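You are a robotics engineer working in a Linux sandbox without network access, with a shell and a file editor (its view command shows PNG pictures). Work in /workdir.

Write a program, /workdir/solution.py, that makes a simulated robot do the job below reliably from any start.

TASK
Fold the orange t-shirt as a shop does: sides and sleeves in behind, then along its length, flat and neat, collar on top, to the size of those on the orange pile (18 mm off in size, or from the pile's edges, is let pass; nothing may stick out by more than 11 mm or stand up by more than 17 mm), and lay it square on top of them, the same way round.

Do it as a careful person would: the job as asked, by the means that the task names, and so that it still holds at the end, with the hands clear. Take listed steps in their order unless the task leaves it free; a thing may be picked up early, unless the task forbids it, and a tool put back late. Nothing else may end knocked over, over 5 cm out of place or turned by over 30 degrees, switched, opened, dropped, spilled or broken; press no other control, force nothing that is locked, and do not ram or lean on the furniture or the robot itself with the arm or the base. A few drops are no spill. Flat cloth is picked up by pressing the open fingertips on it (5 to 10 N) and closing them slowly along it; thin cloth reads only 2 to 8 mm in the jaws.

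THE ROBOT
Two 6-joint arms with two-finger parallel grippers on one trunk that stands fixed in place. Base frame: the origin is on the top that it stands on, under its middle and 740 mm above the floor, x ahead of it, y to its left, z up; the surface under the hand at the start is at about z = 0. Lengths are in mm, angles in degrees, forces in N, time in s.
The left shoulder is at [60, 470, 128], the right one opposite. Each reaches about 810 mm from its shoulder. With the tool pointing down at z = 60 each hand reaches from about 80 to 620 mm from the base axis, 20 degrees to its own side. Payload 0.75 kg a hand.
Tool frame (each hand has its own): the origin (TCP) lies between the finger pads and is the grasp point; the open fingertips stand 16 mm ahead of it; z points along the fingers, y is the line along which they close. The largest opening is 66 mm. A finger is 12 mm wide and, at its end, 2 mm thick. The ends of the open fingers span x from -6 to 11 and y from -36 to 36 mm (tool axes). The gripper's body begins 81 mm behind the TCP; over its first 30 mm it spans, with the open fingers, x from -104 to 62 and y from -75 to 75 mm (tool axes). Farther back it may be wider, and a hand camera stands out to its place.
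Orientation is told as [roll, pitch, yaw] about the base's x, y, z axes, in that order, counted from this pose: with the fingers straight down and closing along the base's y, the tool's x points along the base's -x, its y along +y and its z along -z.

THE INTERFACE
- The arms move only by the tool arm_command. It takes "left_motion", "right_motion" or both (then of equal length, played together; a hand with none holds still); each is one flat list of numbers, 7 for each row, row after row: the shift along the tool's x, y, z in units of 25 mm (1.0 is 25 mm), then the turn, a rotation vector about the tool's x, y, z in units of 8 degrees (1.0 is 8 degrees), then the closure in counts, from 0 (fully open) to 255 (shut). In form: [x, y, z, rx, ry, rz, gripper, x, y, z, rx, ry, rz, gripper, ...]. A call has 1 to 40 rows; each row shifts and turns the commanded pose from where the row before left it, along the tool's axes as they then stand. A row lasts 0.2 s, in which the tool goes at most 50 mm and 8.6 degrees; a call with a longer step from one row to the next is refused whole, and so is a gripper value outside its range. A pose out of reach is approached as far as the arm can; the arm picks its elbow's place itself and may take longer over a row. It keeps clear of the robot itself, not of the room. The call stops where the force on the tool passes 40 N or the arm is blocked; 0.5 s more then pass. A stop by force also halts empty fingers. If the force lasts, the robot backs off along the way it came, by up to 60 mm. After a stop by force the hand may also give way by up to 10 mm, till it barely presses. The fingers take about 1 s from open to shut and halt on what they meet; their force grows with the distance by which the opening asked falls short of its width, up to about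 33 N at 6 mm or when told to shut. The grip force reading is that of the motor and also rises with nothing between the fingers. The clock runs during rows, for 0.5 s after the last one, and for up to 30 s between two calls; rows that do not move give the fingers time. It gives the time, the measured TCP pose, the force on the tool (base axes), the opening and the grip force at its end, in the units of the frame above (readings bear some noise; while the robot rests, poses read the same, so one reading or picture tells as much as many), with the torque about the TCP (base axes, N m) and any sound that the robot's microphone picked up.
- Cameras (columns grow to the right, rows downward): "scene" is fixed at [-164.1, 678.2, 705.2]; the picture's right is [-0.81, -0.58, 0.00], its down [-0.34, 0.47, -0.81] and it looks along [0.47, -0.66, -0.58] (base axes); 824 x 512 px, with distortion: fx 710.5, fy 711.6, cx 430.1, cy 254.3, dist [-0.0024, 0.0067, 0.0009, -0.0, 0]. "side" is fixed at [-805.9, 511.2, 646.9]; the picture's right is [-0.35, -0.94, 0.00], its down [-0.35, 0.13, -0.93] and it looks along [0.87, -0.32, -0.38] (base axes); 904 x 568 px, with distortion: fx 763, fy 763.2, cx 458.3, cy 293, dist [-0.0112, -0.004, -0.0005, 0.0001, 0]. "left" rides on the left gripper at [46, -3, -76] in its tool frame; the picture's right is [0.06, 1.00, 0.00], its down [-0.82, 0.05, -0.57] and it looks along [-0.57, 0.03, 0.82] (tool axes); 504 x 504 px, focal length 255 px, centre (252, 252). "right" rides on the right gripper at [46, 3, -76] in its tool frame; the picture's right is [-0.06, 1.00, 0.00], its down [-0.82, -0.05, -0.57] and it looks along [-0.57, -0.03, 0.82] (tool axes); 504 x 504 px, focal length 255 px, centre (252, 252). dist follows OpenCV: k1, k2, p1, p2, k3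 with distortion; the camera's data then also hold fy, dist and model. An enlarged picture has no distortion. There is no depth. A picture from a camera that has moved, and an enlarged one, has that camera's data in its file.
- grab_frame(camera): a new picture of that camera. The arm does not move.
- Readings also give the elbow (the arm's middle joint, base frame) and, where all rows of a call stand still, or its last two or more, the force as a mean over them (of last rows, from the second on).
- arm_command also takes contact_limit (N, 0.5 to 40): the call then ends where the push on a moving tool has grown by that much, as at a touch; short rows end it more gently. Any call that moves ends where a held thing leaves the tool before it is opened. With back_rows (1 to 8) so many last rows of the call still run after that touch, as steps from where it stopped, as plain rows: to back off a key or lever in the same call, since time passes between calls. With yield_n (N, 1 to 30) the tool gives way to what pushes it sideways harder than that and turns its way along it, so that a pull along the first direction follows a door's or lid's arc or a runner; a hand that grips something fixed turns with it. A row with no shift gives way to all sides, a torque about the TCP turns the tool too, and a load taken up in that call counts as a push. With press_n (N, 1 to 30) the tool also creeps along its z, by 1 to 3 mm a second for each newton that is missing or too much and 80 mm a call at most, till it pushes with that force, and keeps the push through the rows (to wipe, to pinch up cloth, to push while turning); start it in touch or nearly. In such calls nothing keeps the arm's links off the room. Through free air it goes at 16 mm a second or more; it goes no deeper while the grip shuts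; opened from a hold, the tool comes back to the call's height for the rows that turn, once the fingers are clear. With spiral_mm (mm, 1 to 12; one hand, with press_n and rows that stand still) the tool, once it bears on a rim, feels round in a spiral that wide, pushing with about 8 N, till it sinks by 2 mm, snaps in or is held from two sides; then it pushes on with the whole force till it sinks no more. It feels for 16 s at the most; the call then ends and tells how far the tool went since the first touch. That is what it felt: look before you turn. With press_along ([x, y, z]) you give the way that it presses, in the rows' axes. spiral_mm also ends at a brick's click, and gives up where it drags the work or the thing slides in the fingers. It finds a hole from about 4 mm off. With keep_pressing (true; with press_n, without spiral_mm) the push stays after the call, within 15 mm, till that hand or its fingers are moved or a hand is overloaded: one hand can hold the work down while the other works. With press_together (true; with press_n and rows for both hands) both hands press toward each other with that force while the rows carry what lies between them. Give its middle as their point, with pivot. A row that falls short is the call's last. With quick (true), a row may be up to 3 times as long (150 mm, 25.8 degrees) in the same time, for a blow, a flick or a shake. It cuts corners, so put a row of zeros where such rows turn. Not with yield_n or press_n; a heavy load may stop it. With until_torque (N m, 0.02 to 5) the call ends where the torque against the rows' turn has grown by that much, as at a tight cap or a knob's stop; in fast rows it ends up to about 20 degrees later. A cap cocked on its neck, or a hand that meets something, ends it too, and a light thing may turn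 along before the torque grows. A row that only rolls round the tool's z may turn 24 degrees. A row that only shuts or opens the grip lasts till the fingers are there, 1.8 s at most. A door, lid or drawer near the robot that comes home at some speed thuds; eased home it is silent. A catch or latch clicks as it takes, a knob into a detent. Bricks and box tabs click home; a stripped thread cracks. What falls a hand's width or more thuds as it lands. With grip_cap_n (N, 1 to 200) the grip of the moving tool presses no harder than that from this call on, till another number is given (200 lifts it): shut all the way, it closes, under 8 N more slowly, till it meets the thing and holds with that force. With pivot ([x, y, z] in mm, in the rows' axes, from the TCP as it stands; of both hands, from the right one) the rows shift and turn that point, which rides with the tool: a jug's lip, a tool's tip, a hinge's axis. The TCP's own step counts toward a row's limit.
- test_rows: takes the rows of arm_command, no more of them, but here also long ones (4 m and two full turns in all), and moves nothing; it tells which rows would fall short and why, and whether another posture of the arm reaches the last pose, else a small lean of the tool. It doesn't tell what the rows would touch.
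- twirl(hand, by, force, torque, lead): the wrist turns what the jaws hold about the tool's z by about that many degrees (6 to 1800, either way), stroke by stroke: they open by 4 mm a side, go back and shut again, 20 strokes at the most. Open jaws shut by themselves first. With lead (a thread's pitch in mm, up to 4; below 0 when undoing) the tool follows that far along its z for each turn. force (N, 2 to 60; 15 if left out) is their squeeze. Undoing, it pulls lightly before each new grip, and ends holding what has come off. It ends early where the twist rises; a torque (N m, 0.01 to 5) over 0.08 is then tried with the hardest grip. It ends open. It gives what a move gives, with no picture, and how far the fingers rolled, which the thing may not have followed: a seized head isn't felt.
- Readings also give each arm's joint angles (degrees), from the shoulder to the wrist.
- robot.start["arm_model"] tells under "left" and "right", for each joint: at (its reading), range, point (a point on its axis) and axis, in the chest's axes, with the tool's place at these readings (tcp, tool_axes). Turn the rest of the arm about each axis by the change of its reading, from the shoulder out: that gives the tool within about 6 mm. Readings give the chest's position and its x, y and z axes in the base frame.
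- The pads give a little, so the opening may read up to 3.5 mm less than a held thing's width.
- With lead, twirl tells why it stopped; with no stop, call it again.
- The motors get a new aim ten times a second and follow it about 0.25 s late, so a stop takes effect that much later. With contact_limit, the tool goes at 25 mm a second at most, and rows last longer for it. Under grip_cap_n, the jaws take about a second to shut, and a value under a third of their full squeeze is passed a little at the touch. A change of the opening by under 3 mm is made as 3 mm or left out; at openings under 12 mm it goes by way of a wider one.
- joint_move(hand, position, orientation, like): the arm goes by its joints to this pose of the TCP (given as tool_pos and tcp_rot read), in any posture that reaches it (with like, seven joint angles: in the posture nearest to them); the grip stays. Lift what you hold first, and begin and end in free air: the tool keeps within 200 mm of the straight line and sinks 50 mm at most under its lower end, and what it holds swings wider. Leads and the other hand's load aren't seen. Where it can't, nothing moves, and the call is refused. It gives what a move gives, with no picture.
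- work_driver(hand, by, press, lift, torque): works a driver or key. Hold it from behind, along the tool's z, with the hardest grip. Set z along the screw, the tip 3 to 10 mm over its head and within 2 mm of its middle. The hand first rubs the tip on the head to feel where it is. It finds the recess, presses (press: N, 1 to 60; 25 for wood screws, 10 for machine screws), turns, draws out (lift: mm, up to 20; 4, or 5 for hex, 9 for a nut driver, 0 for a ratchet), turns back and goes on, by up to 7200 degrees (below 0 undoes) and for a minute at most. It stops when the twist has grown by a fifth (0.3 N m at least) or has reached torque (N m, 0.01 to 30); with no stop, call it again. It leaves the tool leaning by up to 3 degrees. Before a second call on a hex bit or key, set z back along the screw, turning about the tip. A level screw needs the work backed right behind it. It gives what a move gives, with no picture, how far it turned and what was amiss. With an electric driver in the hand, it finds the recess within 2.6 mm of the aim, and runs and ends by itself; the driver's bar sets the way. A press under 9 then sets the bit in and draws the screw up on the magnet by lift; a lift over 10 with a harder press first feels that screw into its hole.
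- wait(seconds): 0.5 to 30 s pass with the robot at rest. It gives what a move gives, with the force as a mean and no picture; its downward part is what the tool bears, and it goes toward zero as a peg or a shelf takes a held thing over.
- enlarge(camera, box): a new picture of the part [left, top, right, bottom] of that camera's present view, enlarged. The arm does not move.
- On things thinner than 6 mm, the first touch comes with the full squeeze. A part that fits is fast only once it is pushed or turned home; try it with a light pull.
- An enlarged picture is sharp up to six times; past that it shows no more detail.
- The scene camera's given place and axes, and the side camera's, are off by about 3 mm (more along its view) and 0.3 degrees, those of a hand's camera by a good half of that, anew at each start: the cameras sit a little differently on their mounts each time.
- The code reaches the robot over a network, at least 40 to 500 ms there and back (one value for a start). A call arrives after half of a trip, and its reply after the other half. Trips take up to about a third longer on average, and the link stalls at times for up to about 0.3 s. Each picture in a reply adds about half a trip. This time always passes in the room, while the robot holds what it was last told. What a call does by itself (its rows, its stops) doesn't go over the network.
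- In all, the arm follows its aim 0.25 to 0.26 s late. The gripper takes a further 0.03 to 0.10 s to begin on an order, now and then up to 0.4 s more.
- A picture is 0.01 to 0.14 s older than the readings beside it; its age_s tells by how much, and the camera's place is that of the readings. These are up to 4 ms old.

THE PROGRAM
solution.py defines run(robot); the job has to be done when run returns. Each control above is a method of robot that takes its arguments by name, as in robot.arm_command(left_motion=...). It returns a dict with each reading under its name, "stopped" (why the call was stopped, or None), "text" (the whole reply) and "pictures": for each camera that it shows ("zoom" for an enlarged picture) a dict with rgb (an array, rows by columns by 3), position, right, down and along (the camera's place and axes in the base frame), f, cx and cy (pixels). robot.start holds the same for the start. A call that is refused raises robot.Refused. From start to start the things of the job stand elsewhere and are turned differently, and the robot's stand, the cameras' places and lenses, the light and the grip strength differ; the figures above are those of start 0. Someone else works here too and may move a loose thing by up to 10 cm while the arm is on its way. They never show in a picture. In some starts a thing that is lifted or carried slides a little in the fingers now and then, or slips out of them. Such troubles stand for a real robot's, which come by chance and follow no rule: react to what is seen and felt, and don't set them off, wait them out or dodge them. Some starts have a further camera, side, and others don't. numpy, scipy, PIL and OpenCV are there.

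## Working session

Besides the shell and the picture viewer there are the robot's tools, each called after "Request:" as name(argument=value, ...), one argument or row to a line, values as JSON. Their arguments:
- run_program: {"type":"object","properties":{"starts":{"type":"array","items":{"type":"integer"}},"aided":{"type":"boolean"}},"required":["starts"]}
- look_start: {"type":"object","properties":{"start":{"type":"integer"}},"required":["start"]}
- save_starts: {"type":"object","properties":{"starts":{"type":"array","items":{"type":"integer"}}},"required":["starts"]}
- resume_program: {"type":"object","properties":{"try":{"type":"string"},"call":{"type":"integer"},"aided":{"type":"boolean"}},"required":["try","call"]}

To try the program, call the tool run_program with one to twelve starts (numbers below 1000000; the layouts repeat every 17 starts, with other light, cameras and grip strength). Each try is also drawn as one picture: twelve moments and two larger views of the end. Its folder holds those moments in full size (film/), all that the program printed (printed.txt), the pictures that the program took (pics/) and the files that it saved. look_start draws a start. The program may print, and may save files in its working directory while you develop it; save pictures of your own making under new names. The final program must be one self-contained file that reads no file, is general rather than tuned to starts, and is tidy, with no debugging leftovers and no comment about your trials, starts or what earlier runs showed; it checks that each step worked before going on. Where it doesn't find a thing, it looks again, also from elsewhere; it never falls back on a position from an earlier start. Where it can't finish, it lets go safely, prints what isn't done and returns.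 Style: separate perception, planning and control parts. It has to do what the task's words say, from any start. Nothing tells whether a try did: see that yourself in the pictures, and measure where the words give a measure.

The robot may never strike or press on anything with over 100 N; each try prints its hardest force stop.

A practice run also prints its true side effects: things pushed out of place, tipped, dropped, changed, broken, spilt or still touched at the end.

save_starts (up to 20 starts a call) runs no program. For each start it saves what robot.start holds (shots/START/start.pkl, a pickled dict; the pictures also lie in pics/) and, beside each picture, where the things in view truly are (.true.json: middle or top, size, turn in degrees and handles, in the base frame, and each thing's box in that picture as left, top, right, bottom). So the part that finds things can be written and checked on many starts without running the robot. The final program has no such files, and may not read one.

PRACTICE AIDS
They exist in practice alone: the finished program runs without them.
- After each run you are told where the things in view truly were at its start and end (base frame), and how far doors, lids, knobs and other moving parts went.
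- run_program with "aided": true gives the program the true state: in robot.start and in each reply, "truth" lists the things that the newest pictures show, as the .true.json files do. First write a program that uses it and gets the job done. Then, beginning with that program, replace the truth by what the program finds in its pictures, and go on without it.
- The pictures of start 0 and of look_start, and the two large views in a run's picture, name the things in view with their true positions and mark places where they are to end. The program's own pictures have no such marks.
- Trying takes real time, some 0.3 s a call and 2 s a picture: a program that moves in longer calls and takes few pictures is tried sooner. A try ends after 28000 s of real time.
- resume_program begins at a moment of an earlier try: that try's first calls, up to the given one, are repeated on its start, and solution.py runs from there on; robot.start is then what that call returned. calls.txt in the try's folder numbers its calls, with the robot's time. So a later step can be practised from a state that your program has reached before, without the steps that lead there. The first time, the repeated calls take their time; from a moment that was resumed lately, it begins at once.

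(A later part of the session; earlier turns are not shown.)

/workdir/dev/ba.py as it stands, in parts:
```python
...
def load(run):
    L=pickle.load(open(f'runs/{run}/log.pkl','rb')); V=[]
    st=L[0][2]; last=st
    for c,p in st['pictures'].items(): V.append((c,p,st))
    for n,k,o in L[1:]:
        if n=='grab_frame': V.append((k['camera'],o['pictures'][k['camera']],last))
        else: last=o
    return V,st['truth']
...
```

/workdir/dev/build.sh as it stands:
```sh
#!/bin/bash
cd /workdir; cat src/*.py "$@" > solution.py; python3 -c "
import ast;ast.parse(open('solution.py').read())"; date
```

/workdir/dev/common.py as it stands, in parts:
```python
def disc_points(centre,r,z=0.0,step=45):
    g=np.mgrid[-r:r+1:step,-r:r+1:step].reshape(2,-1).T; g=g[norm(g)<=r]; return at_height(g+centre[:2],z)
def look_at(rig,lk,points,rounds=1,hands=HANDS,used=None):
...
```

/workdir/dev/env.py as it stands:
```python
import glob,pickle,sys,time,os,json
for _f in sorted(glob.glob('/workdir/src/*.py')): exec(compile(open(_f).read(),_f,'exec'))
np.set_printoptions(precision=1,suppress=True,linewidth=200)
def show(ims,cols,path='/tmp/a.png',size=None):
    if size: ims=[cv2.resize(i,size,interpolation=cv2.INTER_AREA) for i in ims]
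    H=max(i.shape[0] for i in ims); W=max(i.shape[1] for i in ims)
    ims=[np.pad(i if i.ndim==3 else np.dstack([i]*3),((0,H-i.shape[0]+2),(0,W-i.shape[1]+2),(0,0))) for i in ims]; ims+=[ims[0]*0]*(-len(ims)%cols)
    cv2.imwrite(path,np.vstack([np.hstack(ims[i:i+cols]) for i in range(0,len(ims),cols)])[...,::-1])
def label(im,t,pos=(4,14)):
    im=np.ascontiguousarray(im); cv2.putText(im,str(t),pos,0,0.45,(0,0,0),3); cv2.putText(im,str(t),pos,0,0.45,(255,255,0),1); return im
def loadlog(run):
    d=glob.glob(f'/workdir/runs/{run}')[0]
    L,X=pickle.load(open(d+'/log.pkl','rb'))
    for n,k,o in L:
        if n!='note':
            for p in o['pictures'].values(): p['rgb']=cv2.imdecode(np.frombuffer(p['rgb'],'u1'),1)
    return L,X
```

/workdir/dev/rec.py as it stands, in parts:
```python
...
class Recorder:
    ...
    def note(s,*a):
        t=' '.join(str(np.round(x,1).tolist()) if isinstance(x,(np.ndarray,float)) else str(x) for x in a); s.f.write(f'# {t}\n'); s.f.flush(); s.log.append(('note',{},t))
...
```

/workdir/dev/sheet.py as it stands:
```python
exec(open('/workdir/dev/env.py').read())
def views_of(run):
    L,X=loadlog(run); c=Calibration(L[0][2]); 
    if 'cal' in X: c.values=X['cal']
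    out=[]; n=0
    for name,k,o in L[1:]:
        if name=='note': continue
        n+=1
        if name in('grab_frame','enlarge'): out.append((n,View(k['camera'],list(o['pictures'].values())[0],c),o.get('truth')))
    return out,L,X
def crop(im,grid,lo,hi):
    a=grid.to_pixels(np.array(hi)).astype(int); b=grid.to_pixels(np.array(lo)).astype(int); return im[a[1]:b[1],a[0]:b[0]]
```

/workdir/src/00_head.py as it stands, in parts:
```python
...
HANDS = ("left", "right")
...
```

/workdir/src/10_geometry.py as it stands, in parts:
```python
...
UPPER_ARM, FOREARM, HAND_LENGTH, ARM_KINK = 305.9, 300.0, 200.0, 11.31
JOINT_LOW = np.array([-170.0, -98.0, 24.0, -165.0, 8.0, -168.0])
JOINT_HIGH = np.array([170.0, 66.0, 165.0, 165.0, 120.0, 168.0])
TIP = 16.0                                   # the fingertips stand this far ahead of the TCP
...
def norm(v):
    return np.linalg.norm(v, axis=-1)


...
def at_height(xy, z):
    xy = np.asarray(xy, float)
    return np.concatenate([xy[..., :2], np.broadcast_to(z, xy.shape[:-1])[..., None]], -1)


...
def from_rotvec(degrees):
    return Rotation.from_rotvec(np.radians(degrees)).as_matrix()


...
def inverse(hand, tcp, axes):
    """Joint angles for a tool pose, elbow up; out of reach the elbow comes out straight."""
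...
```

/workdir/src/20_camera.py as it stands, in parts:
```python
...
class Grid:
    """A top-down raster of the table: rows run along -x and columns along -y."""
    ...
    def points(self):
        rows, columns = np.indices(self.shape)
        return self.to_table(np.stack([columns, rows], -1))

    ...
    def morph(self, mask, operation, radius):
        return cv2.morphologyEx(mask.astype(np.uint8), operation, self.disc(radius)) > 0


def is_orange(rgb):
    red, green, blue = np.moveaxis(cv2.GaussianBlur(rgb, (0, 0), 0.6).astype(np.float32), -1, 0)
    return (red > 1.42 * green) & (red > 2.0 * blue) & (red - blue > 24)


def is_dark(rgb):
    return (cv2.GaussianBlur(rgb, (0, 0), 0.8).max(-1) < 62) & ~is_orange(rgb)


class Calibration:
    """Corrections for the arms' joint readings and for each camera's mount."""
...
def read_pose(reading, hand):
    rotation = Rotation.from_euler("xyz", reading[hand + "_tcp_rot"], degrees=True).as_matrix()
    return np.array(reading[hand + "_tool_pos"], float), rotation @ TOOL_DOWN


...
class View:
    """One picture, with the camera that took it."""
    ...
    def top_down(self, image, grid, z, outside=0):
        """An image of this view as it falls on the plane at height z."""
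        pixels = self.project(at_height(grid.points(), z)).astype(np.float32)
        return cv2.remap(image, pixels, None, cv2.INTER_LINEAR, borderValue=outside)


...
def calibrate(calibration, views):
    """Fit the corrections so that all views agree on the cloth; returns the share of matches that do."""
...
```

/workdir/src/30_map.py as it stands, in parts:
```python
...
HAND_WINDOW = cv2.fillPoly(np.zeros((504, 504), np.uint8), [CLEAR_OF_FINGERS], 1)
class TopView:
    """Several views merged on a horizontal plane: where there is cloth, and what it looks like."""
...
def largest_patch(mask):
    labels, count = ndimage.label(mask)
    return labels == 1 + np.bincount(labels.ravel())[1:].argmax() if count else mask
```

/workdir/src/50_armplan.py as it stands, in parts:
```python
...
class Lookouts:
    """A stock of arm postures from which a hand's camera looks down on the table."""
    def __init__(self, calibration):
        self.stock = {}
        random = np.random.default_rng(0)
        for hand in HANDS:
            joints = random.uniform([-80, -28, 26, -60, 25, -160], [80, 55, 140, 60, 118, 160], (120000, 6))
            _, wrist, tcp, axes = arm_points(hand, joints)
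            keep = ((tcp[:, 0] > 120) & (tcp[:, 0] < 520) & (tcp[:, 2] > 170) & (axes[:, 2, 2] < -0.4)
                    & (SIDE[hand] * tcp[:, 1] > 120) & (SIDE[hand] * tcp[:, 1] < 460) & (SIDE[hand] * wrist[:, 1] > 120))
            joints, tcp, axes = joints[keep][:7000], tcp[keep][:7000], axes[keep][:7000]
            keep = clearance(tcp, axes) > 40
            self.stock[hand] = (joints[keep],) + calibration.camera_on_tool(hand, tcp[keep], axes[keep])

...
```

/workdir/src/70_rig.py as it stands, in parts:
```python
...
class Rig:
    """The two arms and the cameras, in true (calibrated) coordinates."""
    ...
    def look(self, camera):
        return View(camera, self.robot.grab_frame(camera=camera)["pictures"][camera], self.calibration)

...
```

View /tmp/a.png

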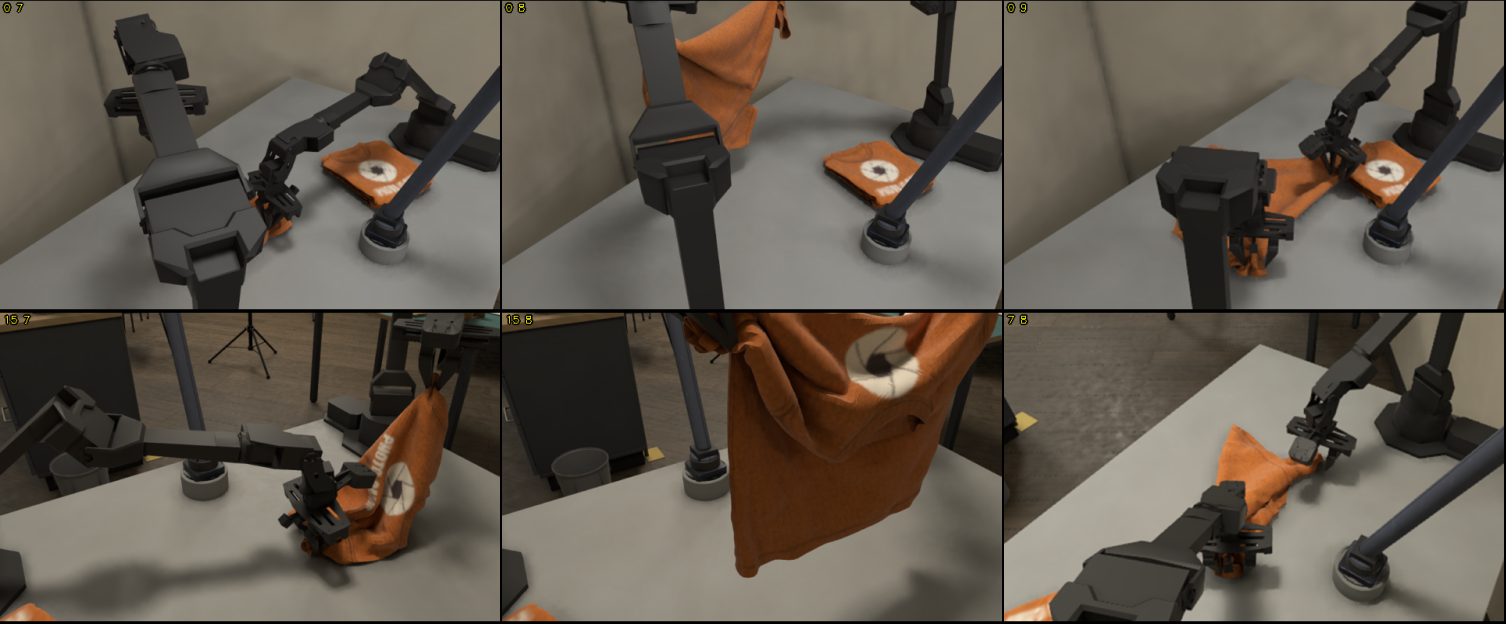

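```bash
cd /workdir; cat > /tmp/v.py <<'E'
exec(open('/workdir/dev/sheet.py').read())
ims=[]
for s in (0,7):
    V,L,X=views_of(f'005_start{s}')
    vs=[v for n,v,t in V if v.name in HANDS][-4:]
    g=Grid((170,-200),(620,320),0.75)
    T=TopView(vs,g)
    ims.append(label(T.rgb,s))
show(ims,2)
E
python3 /tmp/v.py
```

```text
(no output)
```

View /tmp/a.png

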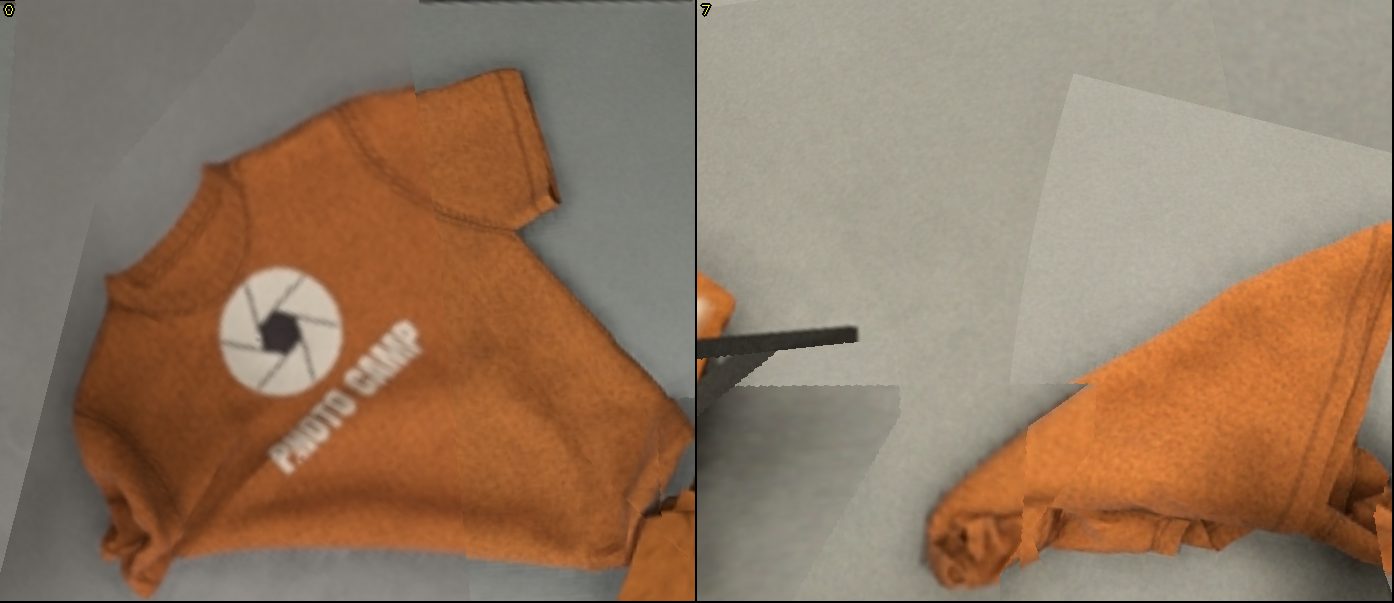

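```bash
cd /workdir; python3 - <<'E'
import re
p='src/10_geometry.py'; s=open(p).read()
s=s.replace("JOINT_LOW = np.array([-170.0,","JOINT_LOW = np.array([-73.0,").replace("JOINT_HIGH = np.array([170.0,","JOINT_HIGH = np.array([73.0,")
open(p,'w').write(s)
p='src/50_armplan.py'; s=open(p).read()
s=s.replace("random.uniform([-80, -28, 26, -60, 25, -160], [80, 55, 140, 60, 118, 160]","random.uniform([-72, -28, 26, -60, 25, -160], [72, 55, 140, 60, 118, 160]")
open(p,'w').write(s)
E
cat > dev/e4.py <<'E'

def experiment(rec):
    rig=Rig(rec); lk=Lookouts(rig.calibration)
    pts=at_height(np.mgrid[-20:800:80,-600:601:80].reshape(2,-1).T,0.0)
    used={h:[] for h in HANDS}
    V=look_at(rig,lk,pts,3,used=used)
    T=rec.start['truth']; heap=np.array(T[0]['centre']); pile=np.array(T[1]['centre'])
    pts=np.concatenate([disc_points(heap,100,30,30),disc_points(pile,150,35,45)])
    V+=look_at(rig,lk,pts,4,used=used)
    rig.look('scene')
    rec.note('calib',calibrate(rig.calibration,V),rig.calibration.values[:2]); rec.extra['cal']=rig.calibration.values
E
dev/build.sh dev/rec.py dev/common.py dev/e4.py; python3 dev/fake.py 0 9
```

```text
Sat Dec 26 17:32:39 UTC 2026
start 0
real 1
start 9
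real 1
```

Request:
run_program(
  starts=[17,18,19,20,21,22,23,24,25,26,27,28],
  aided=true,
)

```text
start 17: the program ran to its end; ended at 26 s after 22 calls; force stops 0; side effects: none; picture: runs/006_start17/film.png
truly, at the start (base frame, mm): orange t-shirt middle [161.0, 112.0, 30.0], its own corners (two of the hem, then the upper outer ends) [[84.0, 135.0, 2.0], [149.0, 83.0, 4.0], [147.0, 26.0, 1.0], [109.0, 203.0, 1.0]], the middle of its top edge [260.0, 84.0, 9.0], 18% lying open; folded orange t-shirt middle [115.0, -216.0, 31.0], turned -113.0 degrees; folded orange t-shirt middle [121.0, -223.0, 10.0], turned -116.0 degrees
truly, at the end (base frame, mm): orange t-shirt middle [161.0, 112.0, 30.0], its own corners (two of the hem, then the upper outer ends) [[84.0, 135.0, 2.0], [149.0, 83.0, 4.0], [147.0, 26.0, 1.0], [109.0, 203.0, 1.0]], the middle of its top edge [260.0, 84.0, 9.0], 18% lying open; folded orange t-shirt middle [115.0, -216.0, 31.0], turned -113.0 degrees; folded orange t-shirt middle [121.0, -223.0, 10.0], turned -116.0 degrees
real 36

start 18: the program ran to its end; ended at 29 s after 22 calls; force stops 0; side effects: none; picture: runs/006_start18/film.png
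truly, at the start (base frame, mm): orange t-shirt middle [164.0, 128.0, 30.0], its own corners (two of the hem, then the upper outer ends) [[195.0, 53.0, 2.0], [194.0, 136.0, 4.0], [240.0, 170.0, 1.0], [126.0, 30.0, 1.0]], the middle of its top edge [124.0, 222.0, 9.0], 18% lying open; folded orange t-shirt middle [524.0, 236.0, 31.0], turned 59.0 degrees; folded orange t-shirt middle [513.0, 244.0, 10.0], turned 56.0 degrees
truly, at the end (base frame, mm): orange t-shirt middle [164.0, 128.0, 30.0], its own corners (two of the hem, then the upper outer ends) [[195.0, 53.0, 2.0], [194.0, 136.0, 4.0], [240.0, 170.0, 1.0], [126.0, 30.0, 1.0]], the middle of its top edge [124.0, 222.0, 9.0], 18% lying open; folded orange t-shirt middle [524.0, 236.0, 31.0], turned 59.0 degrees; folded orange t-shirt middle [513.0, 244.0, 10.0], turned 56.0 degrees
real 44

start 19: the program ran to its end; ended at 25 s after 22 calls; force stops 0; side effects: none; picture: runs/006_start19/film.png
truly, at the start (base frame, mm): orange t-shirt middle [209.0, 102.0, 30.0], its own corners (two of the hem, then the upper outer ends) [[133.0, 128.0, 2.0], [196.0, 74.0, 4.0], [191.0, 18.0, 1.0], [161.0, 195.0, 1.0]], the middle of its top edge [306.0, 70.0, 9.0], 18% lying open; folded orange t-shirt middle [143.0, -210.0, 31.0], turned -64.0 degrees; folded orange t-shirt middle [156.0, -212.0, 10.0], turned -67.0 degrees
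truly, at the end (base frame, mm): orange t-shirt middle [209.0, 102.0, 30.0], its own corners (two of the hem, then the upper outer ends) [[133.0, 128.0, 2.0], [196.0, 74.0, 4.0], [191.0, 18.0, 1.0], [161.0, 195.0, 1.0]], the middle of its top edge [306.0, 70.0, 9.0], 18% lying open; folded orange t-shirt middle [143.0, -210.0, 31.0], turned -64.0 degrees; folded orange t-shirt middle [156.0, -212.0, 10.0], turned -67.0 degrees
real 38

start 20: the program ran to its end; ended at 28 s after 22 calls; force stops 0; side effects: none; picture: runs/006_start20/film.png
truly, at the start (base frame, mm): orange t-shirt middle [203.0, 219.0, 30.0], its own corners (two of the hem, then the upper outer ends) [[262.0, 165.0, 2.0], [226.0, 240.0, 4.0], [253.0, 290.0, 1.0], [211.0, 115.0, 1.0]], the middle of its top edge [126.0, 287.0, 9.0], 17% lying open; folded orange t-shirt middle [499.0, 359.0, 31.0], turned 63.0 degrees; folded orange t-shirt middle [488.0, 367.0, 10.0], turned 61.0 degrees
truly, at the end (base frame, mm): orange t-shirt middle [203.0, 219.0, 30.0], its own corners (two of the hem, then the upper outer ends) [[262.0, 165.0, 2.0], [226.0, 240.0, 4.0], [253.0, 290.0, 1.0], [211.0, 115.0, 1.0]], the middle of its top edge [126.0, 287.0, 9.0], 17% lying open; folded orange t-shirt middle [499.0, 359.0, 31.0], turned 63.0 degrees; folded orange t-shirt middle [488.0, 367.0, 10.0], turned 61.0 degrees
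real 43

start 21: the program ran to its end; ended at 25 s after 22 calls; force stops 0; side effects: none; picture: runs/006_start21/film.png
truly, at the start (base frame, mm): orange t-shirt middle [194.0, 106.0, 30.0], its own corners (two of the hem, then the upper outer ends) [[259.0, 60.0, 2.0], [214.0, 129.0, 4.0], [235.0, 182.0, 1.0], [214.0, 3.0, 1.0]], the middle of its top edge [110.0, 164.0, 9.0], 18% lying open; folded orange t-shirt middle [416.0, 351.0, 31.0], turned 32.0 degrees; folded orange t-shirt middle [420.0, 367.0, 10.0], turned 30.0 degrees
truly, at the end (base frame, mm): orange t-shirt middle [194.0, 106.0, 30.0], its own corners (two of the hem, then the upper outer ends) [[259.0, 60.0, 2.0], [214.0, 129.0, 4.0], [235.0, 182.0, 1.0], [214.0, 3.0, 1.0]], the middle of its top edge [110.0, 164.0, 9.0], 18% lying open
real 41

start 22: the program ran to its end; ended at 22 s after 22 calls; force stops 0; side effects: none; picture: runs/006_start22/film.png
truly, at the start (base frame, mm): orange t-shirt middle [213.0, -14.0, 30.0], its own corners (two of the hem, then the upper outer ends) [[285.0, -49.0, 2.0], [229.0, 12.0, 4.0], [241.0, 68.0, 1.0], [250.0, -112.0, 1.0]], the middle of its top edge [120.0, 30.0, 9.0], 18% lying open; folded orange t-shirt middle [273.0, 269.0, 31.0], turned 102.0 degrees; folded orange t-shirt middle [260.0, 267.0, 10.0], turned 99.0 degrees
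truly, at the end (base frame, mm): orange t-shirt middle [213.0, -14.0, 30.0], its own corners (two of the hem, then the upper outer ends) [[285.0, -49.0, 2.0], [229.0, 12.0, 4.0], [241.0, 68.0, 1.0], [250.0, -112.0, 1.0]], the middle of its top edge [120.0, 30.0, 9.0], 18% lying open; folded orange t-shirt middle [273.0, 269.0, 31.0], turned 102.0 degrees; folded orange t-shirt middle [260.0, 267.0, 10.0], turned 99.0 degrees
real 34

start 23: the program ran to its end; ended at 23 s after 22 calls; force stops 0; side effects: none; picture: runs/006_start23/film.png
truly, at the start (base frame, mm): orange t-shirt middle [170.0, 101.0, 30.0], its own corners (two of the hem, then the upper outer ends) [[188.0, 23.0, 2.0], [200.0, 105.0, 4.0], [251.0, 131.0, 1.0], [117.0, 10.0, 1.0]], the middle of its top edge [145.0, 200.0, 9.0], 18% lying open; folded orange t-shirt middle [504.0, 395.0, 31.0], turned 66.0 degrees; folded orange t-shirt middle [494.0, 404.0, 10.0], turned 64.0 degrees
truly, at the end (base frame, mm): orange t-shirt middle [170.0, 101.0, 30.0], its own corners (two of the hem, then the upper outer ends) [[188.0, 23.0, 2.0], [200.0, 105.0, 4.0], [251.0, 131.0, 1.0], [117.0, 10.0, 1.0]], the middle of its top edge [145.0, 200.0, 9.0], 18% lying open
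real 40

start 24: the program ran to its end; ended at 25 s after 22 calls; force stops 0; side effects: none; picture: runs/006_start24/film.png
truly, at the start (base frame, mm): orange t-shirt middle [187.0, 71.0, 30.0], its own corners (two of the hem, then the upper outer ends) [[267.0, 61.0, 2.0], [195.0, 101.0, 4.0], [188.0, 158.0, 1.0], [254.0, -10.0, 1.0]], the middle of its top edge [86.0, 83.0, 9.0], 18% lying open; folded orange t-shirt middle [340.0, 419.0, 31.0], turned 63.0 degrees; folded orange t-shirt middle [335.0, 425.0, 10.0], turned 61.0 degrees
truly, at the end (base frame, mm): orange t-shirt middle [187.0, 71.0, 30.0], its own corners (two of the hem, then the upper outer ends) [[267.0, 61.0, 2.0], [195.0, 101.0, 4.0], [188.0, 158.0, 1.0], [254.0, -10.0, 1.0]], the middle of its top edge [86.0, 83.0, 9.0], 18% lying open; folded orange t-shirt middle [340.0, 419.0, 31.0], turned 63.0 degrees; folded orange t-shirt middle [335.0, 425.0, 10.0], turned 61.0 degrees
real 42

start 25: the program ran to its end; ended at 25 s after 22 calls; force stops 0; side effects: none; picture: runs/006_start25/film.png
truly, at the start (base frame, mm): orange t-shirt middle [288.0, -97.0, 30.0], its own corners (two of the hem, then the upper outer ends) [[369.0, -98.0, 2.0], [292.0, -67.0, 4.0], [279.0, -11.0, 1.0], [364.0, -170.0, 1.0]], the middle of its top edge [186.0, -97.0, 9.0], 18% lying open; folded orange t-shirt middle [224.0, 268.0, 31.0], turned 103.0 degrees; folded orange t-shirt middle [211.0, 266.0, 10.0], turned 100.0 degrees
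truly, at the end (base frame, mm): orange t-shirt middle [288.0, -97.0, 30.0], its own corners (two of the hem, then the upper outer ends) [[369.0, -98.0, 2.0], [292.0, -67.0, 4.0], [279.0, -11.0, 1.0], [364.0, -170.0, 1.0]], the middle of its top edge [186.0, -97.0, 9.0], 18% lying open; folded orange t-shirt middle [224.0, 268.0, 31.0], turned 103.0 degrees; folded orange t-shirt middle [211.0, 266.0, 10.0], turned 100.0 degrees
real 38

start 26: the program ran to its end; ended at 30 s after 22 calls; force stops 0; side effects: none; picture: runs/006_start26/film.png
truly, at the start (base frame, mm): orange t-shirt middle [350.0, -129.0, 30.0], its own corners (two of the hem, then the upper outer ends) [[284.0, -83.0, 2.0], [329.0, -152.0, 4.0], [309.0, -205.0, 1.0], [328.0, -26.0, 1.0]], the middle of its top edge [434.0, -186.0, 9.0], 18% lying open; folded orange t-shirt middle [323.0, -436.0, 31.0], turned -67.0 degrees; folded orange t-shirt middle [336.0, -437.0, 10.0], turned -70.0 degrees
truly, at the end (base frame, mm): orange t-shirt middle [350.0, -129.0, 30.0], its own corners (two of the hem, then the upper outer ends) [[284.0, -83.0, 2.0], [329.0, -152.0, 4.0], [309.0, -205.0, 1.0], [328.0, -26.0, 1.0]], the middle of its top edge [434.0, -186.0, 9.0], 18% lying open; folded orange t-shirt middle [323.0, -436.0, 31.0], turned -67.0 degrees; folded orange t-shirt middle [336.0, -437.0, 10.0], turned -70.0 degrees
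real 38

start 27: the program ran to its end; ended at 29 s after 22 calls; force stops 0; side effects: none; picture: runs/006_start27/film.png
truly, at the start (base frame, mm): orange t-shirt middle [148.0, 47.0, 30.0], its own corners (two of the hem, then the upper outer ends) [[229.0, 39.0, 2.0], [155.0, 78.0, 4.0], [147.0, 134.0, 1.0], [217.0, -32.0, 1.0]], the middle of its top edge [47.0, 56.0, 9.0], 18% lying open; folded orange t-shirt middle [319.0, 432.0, 31.0], turned 81.0 degrees; folded orange t-shirt middle [311.0, 448.0, 10.0], turned 78.0 degrees
truly, at the end (base frame, mm): orange t-shirt middle [148.0, 47.0, 30.0], its own corners (two of the hem, then the upper outer ends) [[229.0, 39.0, 2.0], [155.0, 78.0, 4.0], [147.0, 134.0, 1.0], [217.0, -32.0, 1.0]], the middle of its top edge [47.0, 56.0, 9.0], 18% lying open; folded orange t-shirt middle [319.0, 432.0, 31.0], turned 81.0 degrees; folded orange t-shirt middle [311.0, 448.0, 10.0], turned 78.0 degrees
real 40

start 28: the program ran to its end; ended at 22 s after 22 calls; force stops 0; side effects: none; picture: runs/006_start28/film.png
truly, at the start (base frame, mm): orange t-shirt middle [157.0, -10.0, 30.0], its own corners (two of the hem, then the upper outer ends) [[183.0, -86.0, 2.0], [187.0, -3.0, 4.0], [235.0, 28.0, 1.0], [113.0, -105.0, 1.0]], the middle of its top edge [123.0, 87.0, 9.0], 18% lying open; folded orange t-shirt middle [304.0, 235.0, 31.0], turned 72.0 degrees; folded orange t-shirt middle [296.0, 245.0, 10.0], turned 70.0 degrees
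truly, at the end (base frame, mm): orange t-shirt middle [157.0, -10.0, 30.0], its own corners (two of the hem, then the upper outer ends) [[183.0, -86.0, 2.0], [187.0, -3.0, 4.0], [235.0, 28.0, 1.0], [113.0, -105.0, 1.0]], the middle of its top edge [123.0, 87.0, 9.0], 18% lying open
real 40
```

Request:
run_program(
  starts=[29,30,31,32,33],
  aided=true,
)

```text
start 29: the program ran to its end; ended at 25 s after 22 calls; force stops 0; side effects: none; picture: runs/007_start29/film.png
truly, at the start (base frame, mm): orange t-shirt middle [251.0, 93.0, 30.0], its own corners (two of the hem, then the upper outer ends) [[285.0, 20.0, 2.0], [281.0, 103.0, 4.0], [325.0, 138.0, 1.0], [217.0, -6.0, 1.0]], the middle of its top edge [208.0, 186.0, 9.0], 18% lying open; folded orange t-shirt middle [335.0, 434.0, 31.0], turned 53.0 degrees; folded orange t-shirt middle [326.0, 445.0, 10.0], turned 50.0 degrees
truly, at the end (base frame, mm): orange t-shirt middle [251.0, 93.0, 30.0], its own corners (two of the hem, then the upper outer ends) [[285.0, 20.0, 2.0], [281.0, 103.0, 4.0], [325.0, 138.0, 1.0], [217.0, -6.0, 1.0]], the middle of its top edge [208.0, 186.0, 9.0], 18% lying open; folded orange t-shirt middle [335.0, 434.0, 31.0], turned 53.0 degrees; folded orange t-shirt middle [326.0, 445.0, 10.0], turned 50.0 degrees
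real 34

start 30: the program ran to its end; ended at 26 s after 22 calls; force stops 0; side effects: none; picture: runs/007_start30/film.png
truly, at the start (base frame, mm): orange t-shirt middle [262.0, 89.0, 30.0], its own corners (two of the hem, then the upper outer ends) [[184.0, 107.0, 2.0], [252.0, 60.0, 4.0], [254.0, 3.0, 1.0], [203.0, 176.0, 1.0]], the middle of its top edge [362.0, 69.0, 9.0], 18% lying open; folded orange t-shirt middle [179.0, -212.0, 31.0], turned -94.0 degrees; folded orange t-shirt middle [188.0, -224.0, 10.0], turned -97.0 degrees
truly, at the end (base frame, mm): orange t-shirt middle [262.0, 89.0, 30.0], its own corners (two of the hem, then the upper outer ends) [[184.0, 107.0, 2.0], [252.0, 60.0, 4.0], [254.0, 3.0, 1.0], [203.0, 176.0, 1.0]], the middle of its top edge [362.0, 69.0, 9.0], 18% lying open; folded orange t-shirt middle [179.0, -212.0, 31.0], turned -94.0 degrees; folded orange t-shirt middle [188.0, -224.0, 10.0], turned -97.0 degrees
real 33

start 31: the program ran to its end; ended at 23 s after 22 calls; force stops 0; side effects: none; picture: runs/007_start31/film.png
truly, at the start (base frame, mm): orange t-shirt middle [196.0, 163.0, 30.0], its own corners (two of the hem, then the upper outer ends) [[256.0, 110.0, 2.0], [219.0, 183.0, 4.0], [245.0, 234.0, 1.0], [205.0, 58.0, 1.0]], the middle of its top edge [118.0, 229.0, 9.0], 18% lying open; folded orange t-shirt middle [513.0, 423.0, 31.0], turned 24.0 degrees; folded orange t-shirt middle [514.0, 433.0, 10.0], turned 21.0 degrees
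truly, at the end (base frame, mm): orange t-shirt middle [196.0, 163.0, 30.0], its own corners (two of the hem, then the upper outer ends) [[256.0, 110.0, 2.0], [219.0, 183.0, 4.0], [245.0, 234.0, 1.0], [205.0, 58.0, 1.0]], the middle of its top edge [118.0, 229.0, 9.0], 18% lying open
real 31

start 32: the program ran to its end; ended at 23 s after 22 calls; force stops 0; side effects: none; picture: runs/007_start32/film.png
truly, at the start (base frame, mm): orange t-shirt middle [322.0, -68.0, 30.0], its own corners (two of the hem, then the upper outer ends) [[243.0, -57.0, 2.0], [315.0, -98.0, 4.0], [321.0, -155.0, 1.0], [257.0, 14.0, 1.0]], the middle of its top edge [424.0, -81.0, 9.0], 18% lying open; folded orange t-shirt middle [304.0, -410.0, 31.0], turned -69.0 degrees; folded orange t-shirt middle [317.0, -409.0, 10.0], turned -72.0 degrees
truly, at the end (base frame, mm): orange t-shirt middle [322.0, -68.0, 30.0], its own corners (two of the hem, then the upper outer ends) [[243.0, -57.0, 2.0], [315.0, -98.0, 4.0], [321.0, -155.0, 1.0], [257.0, 14.0, 1.0]], the middle of its top edge [424.0, -81.0, 9.0], 18% lying open; folded orange t-shirt middle [304.0, -410.0, 31.0], turned -69.0 degrees; folded orange t-shirt middle [317.0, -409.0, 10.0], turned -72.0 degrees
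real 30

start 33: the program ran to its end; ended at 25 s after 22 calls; force stops 0; side effects: none; picture: runs/007_start33/film.png
truly, at the start (base frame, mm): orange t-shirt middle [151.0, 93.0, 30.0], its own corners (two of the hem, then the upper outer ends) [[180.0, 18.0, 2.0], [180.0, 101.0, 4.0], [227.0, 134.0, 1.0], [112.0, -4.0, 1.0]], the middle of its top edge [112.0, 188.0, 9.0], 18% lying open; folded orange t-shirt middle [491.0, 360.0, 31.0], turned 52.0 degrees; folded orange t-shirt middle [482.0, 371.0, 10.0], turned 50.0 degrees
truly, at the end (base frame, mm): orange t-shirt middle [151.0, 93.0, 30.0], its own corners (two of the hem, then the upper outer ends) [[180.0, 18.0, 2.0], [180.0, 101.0, 4.0], [227.0, 134.0, 1.0], [112.0, -4.0, 1.0]], the middle of its top edge [112.0, 188.0, 9.0], 18% lying open; folded orange t-shirt middle [491.0, 360.0, 31.0], turned 52.0 degrees; folded orange t-shirt middle [482.0, 371.0, 10.0], turned 50.0 degrees
real 35
```

```bash
cd /workdir; grep -h "STOP\|reach\|calib" runs/00[67]_*/trace.txt | cut -c1-200
```

```text
# calib 0.9 [[0.7, 0.1, -0.3, -2.8, -1.8, 0.0], [-0.4, 0.4, 0.2, 1.5, -2.6, -3.2]]
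# calib 0.9 [[0.5, 0.3, -0.0, -1.1, 1.9, 0.5], [-0.4, 0.3, 0.2, 1.5, 1.5, -4.7]]
1 arm_command rows=10 t=3.4 real=3 {'quick': True} l:[164.4, 337.9, 615.7] F[-0.7, -0.4, -5.1] g66.0 r:[136.4, -253.9, 565.1] F[3.3, 2.4, 12.4] g66.0 ['left hand out of reach, approached as far as the
# calib 0.7 [[1.4, 0.3, -0.6, -3.9, -1.1, 2.1], [-0.8, -0.5, 0.5, 0.2, 0.2, 3.1]]
# calib 0.9 [[1.2, 0.3, 0.1, -2.0, 0.4, -1.2], [0.1, 0.3, -0.2, 0.5, -0.5, 1.1]]
1 arm_command rows=10 t=3.0 real=3 {'quick': True} l:[164.8, 335.0, 616.5] F[-0.5, 0.6, -8.3] g66.0 r:[186.0, -286.6, 572.4] F[0.1, 1.5, 0.4] g66.0 ['left hand out of reach, approached as far as the a
# calib 0.9 [[0.3, 0.6, -0.4, -1.4, -0.3, -1.6], [-1.7, -0.2, 0.4, 4.6, -0.1, 2.5]]
19 arm_command rows=10 t=21.1 real=1 {'quick': True} l:[284.9, 280.8, 431.0] F[-2.4, 4.4, -8.4] g66.1 r:[203.1, -134.1, 475.8] F[0.0, 0.4, -2.5] g66.1 ["right hand out of reach, approached as far as t
# calib 1.0 [[-1.0, -0.0, -0.0, 1.7, 0.0, -2.3], [0.5, 0.1, 0.6, -2.4, 0.0, 1.7]]
1 arm_command rows=11 t=3.4 real=2 {'quick': True} l:[162.9, 334.1, 618.0] F[-1.1, 0.5, -7.7] g66.0 r:[136.0, -244.8, 557.9] F[-1.1, 0.2, -8.8] g66.0 ['left hand out of reach, approached as far as the
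# calib 0.9 [[-0.1, 0.3, -0.1, 0.8, 0.1, -0.7], [-0.7, 0.4, -0.2, 2.4, -0.2, -2.5]]
1 arm_command rows=10 t=3.1 real=3 {'quick': True} l:[165.8, 338.8, 616.5] F[0.0, 0.2, -6.7] g66.1 r:[132.1, -253.5, 560.6] F[0.7, -1.0, -7.6] g66.1 ['left hand out of reach, approached as far as the 
# calib 1.0 [[0.1, 0.1, -0.3, -0.9, -0.9, 0.8], [0.1, 0.3, -0.2, -1.2, -0.1, 0.5]]
# calib 0.9 [[0.1, 0.2, -0.2, -0.5, 0.8, 1.2], [-0.1, 0.5, -0.1, 0.3, 0.7, -1.5]]
1 arm_command rows=11 t=3.7 real=3 {'quick': True} l:[163.4, 338.4, 618.5] F[-0.8, -0.6, -9.4] g66.0 r:[185.5, -281.9, 572.9] F[-0.4, 0.3, -7.0] g66.0 ['left hand out of reach, approached as far as th
# calib 0.9 [[-0.0, -0.1, -0.5, -0.3, 0.6, -3.8], [-1.5, -0.1, -0.3, 3.4, 1.4, -0.9]]
# calib 0.8 [[-0.6, 0.4, -0.1, 1.0, -1.6, 3.2], [0.4, 0.3, 0.1, -2.3, -0.6, 0.8]]
1 arm_command rows=10 t=3.1 real=2 {'quick': True} l:[166.2, 339.4, 615.9] F[0.3, 0.5, -6.2] g66.0 r:[137.7, -250.0, 560.2] F[-0.1, -0.2, -9.0] g66.0 ['left hand out of reach, approached as far as the
# calib 0.8 [[0.3, 0.4, -0.1, 0.1, 0.8, 2.1], [0.7, 0.2, -0.3, 0.6, -2.2, 1.9]]
1 arm_command rows=11 t=3.2 real=2 {'quick': True} l:[162.2, 333.3, 613.4] F[-1.3, 0.1, -9.7] g66.1 r:[133.4, -248.2, 559.4] F[0.3, -0.4, -5.1] g66.1 ['left hand out of reach, approached as far as the
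# calib 0.9 [[0.2, -0.1, 0.1, -1.0, -0.3, -4.3], [-0.6, -0.5, 0.2, 1.5, -0.0, -1.3]]
1 arm_command rows=11 t=3.6 real=3 {'quick': True} l:[163.6, 333.2, 618.6] F[-0.1, -0.5, -7.3] g65.9 r:[136.4, -246.8, 560.4] F[1.1, 0.8, -4.9] g65.9 ['left hand out of reach, approached as far as the
# calib 0.9 [[-0.7, 0.4, -0.1, 1.7, 0.4, -0.7], [-1.0, -0.0, -0.3, 2.4, 1.7, -3.0]]
# calib 0.9 [[0.6, -0.3, 0.5, -1.9, 1.1, 0.3], [1.0, 0.1, 0.1, -2.8, 1.3, 1.9]]
1 arm_command rows=10 t=3.3 real=2 {'quick': True} l:[165.6, 337.5, 615.2] F[0.6, 0.5, -3.7] g66.0 r:[136.2, -252.9, 560.2] F[1.1, 1.4, -1.1] g66.0 ['left hand out of reach, approached as far as the a
# calib 0.7 [[-0.2, 0.1, -0.1, 1.6, 0.8, -0.2], [-0.4, -0.4, 0.2, 3.0, -0.8, -0.6]]
# calib 0.9 [[0.3, 0.6, -0.8, 0.2, 0.7, 4.7], [1.2, 0.4, 0.0, -1.9, -2.7, -0.5]]
```

```bash
cd /workdir; grep -h "reach" runs/00[67]_*/trace.txt | cut -c120-400; python3 - <<'E'
exec(open('/workdir/dev/sheet.py').read())
for r in ('006_start19','006_start21','006_start22'):
    L,X=loadlog(r)
    for n,k,o in L:
        if n=='arm_command' and 'reach' in o['text']: print(o['left_joint angles'],o['right_joint angles'])
ims=[]
for r in ('006_start18','006_start28'):
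    V,L,X=views_of(r)
    ims+=[v.rgb for n,v,t in V[:6]]
show(ims,6,size=(250,250))
E
```

```text
565.1] F[3.3, 2.4, 12.4] g66.0 ['left hand out of reach, approached as far as the arm can: row 9 (row 9: the arm is stretched; short by 6.0 mm and 1.0 degrees)']
72.4] F[0.1, 1.5, 0.4] g66.0 ['left hand out of reach, approached as far as the arm can: row 9 (row 9: the arm is stretched; short by 6.0 mm and 1.0 degrees)']
 475.8] F[0.0, 0.4, -2.5] g66.1 ["right hand out of reach, approached as far as the arm can: row 4 (row 4: the arm would meet the robot's body; short by 36.0 mm and 8.0 degrees)"]
57.9] F[-1.1, 0.2, -8.8] g66.0 ['left hand out of reach, approached as far as the arm can: row 10 (row 10: the arm is stretched; short by 3.0 mm and 1.0 degrees)']
0.6] F[0.7, -1.0, -7.6] g66.1 ['left hand out of reach, approached as far as the arm can: row 9 (row 9: the arm is stretched; short by 6.0 mm and 1.0 degrees)']
572.9] F[-0.4, 0.3, -7.0] g66.0 ['left hand out of reach, approached as far as the arm can: row 10 (row 10: joint 5 at its end (1 is at the shoulder); short by 6.0 mm and 1.0 degrees)']
0.2] F[-0.1, -0.2, -9.0] g66.0 ['left hand out of reach, approached as far as the arm can: row 9 (row 9: joint 5 at its end (1 is at the shoulder); short by 6.0 mm and 1.0 degrees)']
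59.4] F[0.3, -0.4, -5.1] g66.1 ['left hand out of reach, approached as far as the arm can: row 10 (row 10: the arm is stretched; short by 6.0 mm and 1.0 degrees)']
560.4] F[1.1, 0.8, -4.9] g65.9 ['left hand out of reach, approached as far as the arm can: row 10 (row 10: the arm is stretched; short by 4.0 mm and 1.0 degrees)']
0.2] F[1.1, 1.4, -1.1] g66.0 ['left hand out of reach, approached as far as the arm can: row 9 (row 9: the arm is stretched; short by 6.0 mm and 1.0 degrees)']
[-44.3, -22.1, 0.0, 35.6, 91.7, 123.0, 136.4] [54.3, -15.2, 0.0, 38.5, 20.6, 114.7, 147.3]
[-23.5, -21.0, 0.0, 32.8, 71.9, 119.2, 138.4] [24.8, -15.1, 0.0, 38.6, 39.3, 116.1, 124.2]
[59.3, -11.5, 0.0, 67.2, -31.3, 110.9, -88.5] [76.8, 9.1, 0.0, 28.5, -21.0, 119.1, -102.4]
```

View /tmp/a.png

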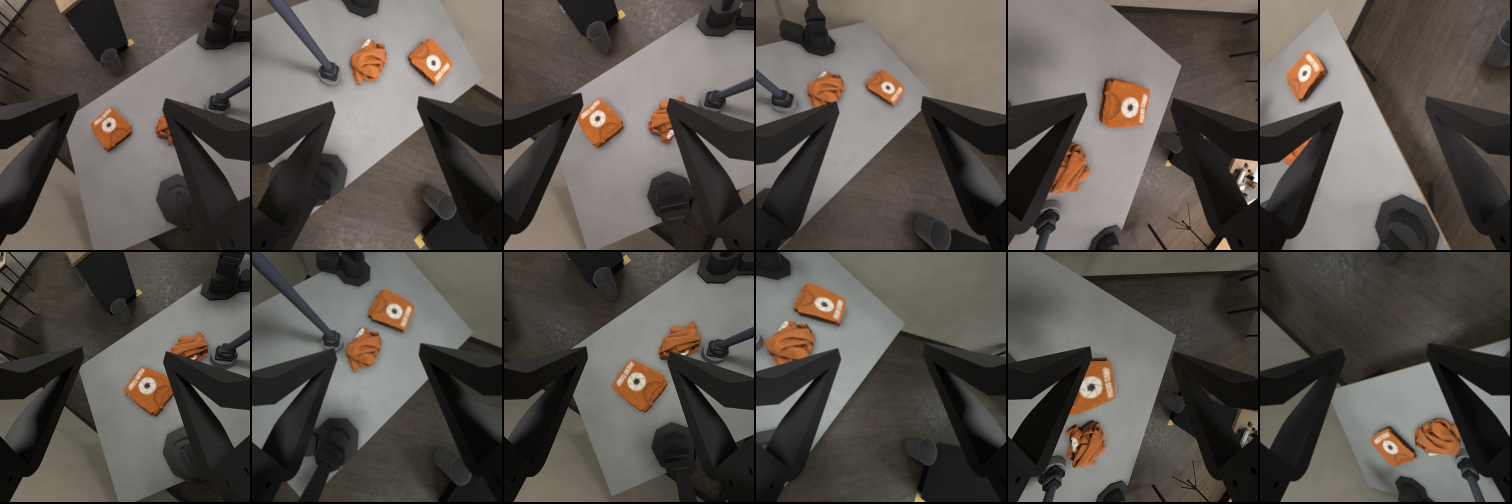

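```bash
cd /workdir; python3 - <<'E'
exec(open('/workdir/dev/sheet.py').read())
L,X=loadlog('006_start22')
aim={h:read_pose(L[0][2],h) for h in HANDS}
n=0
for name,k,o in L[1:]:
    if name!='arm_command': continue
    for h in HANDS:
        p,A=aim[h]; Q=[]
        for r in np.array(k[h+'_motion']).reshape(-1,7):
            p=p+A@r[:3]*25; A=A@from_rotvec(r[3:6]*8); Q.append(inverse(h,p,A))
        aim[h]=p,A
        if h=='right': print(o['time_s'],Q[-1],inverse(h,*read_pose(o,h)),o[h+'_joint angles'],p-read_pose(o,h)[0]); 
        if h=='right' and 'reach' in o['text']: print(np.array(Q))
E
```

```text
3.0 [ 55.9 -15.   38.7  19.2 114.5 148. ] [ 56.1 -15.1  38.9  19.  114.7 147.7] [56.1, -15.2, 0.0, 39.2, 19.1, 114.4, 147.6] [0.7 0.9 0.5]
5.5 [ -5.4 -15.7  52.4  51.4 105.5 111. ] [ -7.9 -15.7  52.3  53.6 106.6 110.5] [-7.9, -15.7, 0.0, 52.4, 53.5, 106.4, 110.4] [ 1.   5.9 -1.4]
10.0 [  22.4   -0.4   40.8  -19.5  115.1 -104.3] [  21.4   -1.    41.5  -18.3  114.7 -104.4] [21.4, -0.9, 0.0, 41.5, -18.4, 114.7, -104.5] [0.8 3.  0.5]
12.9 [  29.7  -24.9   96.3   50.1   73.1 -146.2] [  28.9  -24.9   96.3   50.2   73.5 -146.7] [28.9, -24.7, 0.0, 96.2, 50.2, 73.4, -146.8] [-3.2  3.   0.6]
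15.3 [  62.4  -24.4   95.8  -16.4   51.  -121.3] [  62.6  -24.9   96.3  -16.7   51.1 -121.3] [62.5, -24.8, 0.0, 96.2, -16.7, 51.0, -121.3] [1.6 2.  0.1]
19.1 [ 32.3  21.7  27.7  37.6 115.9 -92.3] [ 32.   21.5  27.6  37.6 116.1 -92.3] [32.0, 21.5, 0.0, 27.7, 37.5, 116.0, -92.5] [-0.1  2.6 -1.7]
21.1 [ 161.2  -15.2   29.4 -133.4  125.4 -122.8] [  76.8    9.1   28.4  -20.9  119.1 -102.4] [76.8, 9.1, 0.0, 28.5, -21.0, 119.1, -102.4] [ -25.2 -250.8  163.3]
[[  40.1   19.4   27.8   27.2  116.5  -94.1]
 [  54.    15.5   28.     8.8  117.5  -97.4]
 [  69.2   11.1   28.2  -11.3  118.6 -101. ]
 [  85.3    6.5   28.5  -32.7  119.8 -104.8]
 [ 100.7    2.1   28.6  -53.1  120.9 -108.4]
 [ 116.    -2.3   28.9  -73.4  122.1 -112. ]
 [ 132.    -6.9   29.1  -94.6  123.3 -115.8]
 [ 149.5  -11.9   29.3 -117.8  124.6 -120. ]
 [ 161.2  -15.2   29.4 -133.4  125.4 -122.8]
 [ 161.2  -15.2   29.4 -133.4  125.4 -122.8]]
```

```bash
cd /workdir; cat > dev/surv.py <<'E'
exec(open('/workdir/dev/sheet.py').read())
def survey_data():
    if os.path.exists('/tmp/surv.pkl'): raw=pickle.load(open('/tmp/surv.pkl','rb'))
    else:
        raw={}
        for s in range(17,34):
            L,X=loadlog(f'00[67]_start{s}')
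            raw[s-17]=(L[0][2],X['cal'],[(k['camera'],list(o['pictures'].values())[0]) for n,k,o in L if n=='grab_frame'])
        pickle.dump(raw,open('/tmp/surv.pkl','wb'))
    out={}
    for s,(start,cal,pics) in raw.items():
        c=Calibration(start); c.values=cal
        out[s]=(start['truth'],[View(n,p,c) for n,p in pics],c,start)
    return out
E
cat > /tmp/v.py <<'E'
exec(open('/workdir/dev/surv.py').read())
def find_table(views):
    grid=Grid((-350.,-850.),(1000.,850.),6.0); pts=grid.points()
    home=(pts[...,0]>80)&(pts[...,0]<450)&(np.abs(pts[...,1])<350)
    yes=np.zeros(grid.shape); seen=np.zeros(grid.shape)
    for v in views:
        if v.name not in HANDS: continue
        rgb=v.top_down(cv2.GaussianBlur(v.rgb,(0,0),1.2),grid,0.0)
        cloth=v.top_down(cv2.dilate(is_orange(v.rgb).astype(np.uint8),np.ones((7,7),np.uint8)),grid,0.0)>0
        usable=(v.top_down(HAND_WINDOW*255,grid,0.0)>250)&~cloth
        log=np.log(rgb+4.0); bright=log.mean(-1); tint=log-bright[...,None]
        sample=usable&home&~is_dark(rgb)
        if sample.sum()<500: continue
        like=(norm(tint-np.median(tint[sample],0))<0.045)&(np.abs(bright-np.median(bright[sample]))<0.55)
        yes+=like&usable; seen+=usable
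    share=yes/np.maximum(seen,1)
    mask=largest_patch(grid.morph(share>0.55,cv2.MORPH_OPEN,20))
    hull=cv2.convexHull(np.argwhere(mask)[:,::-1].astype(np.float32))[:,0]
    return grid,share,seen,hull
D=survey_data(); ims=[]
for s,(T,V,c,st) in D.items():
    grid,share,seen,hull=find_table(V)
    im=np.dstack([share*255,share*255,share*155+100*(seen==0)]).astype(np.uint8)
    cv2.polylines(im,[hull.astype(np.int32)],True,(255,0,0),1)
    ims.append(label(im,s))
show(ims,5)
E
python3 /tmp/v.py
```

```text
(no output)
```

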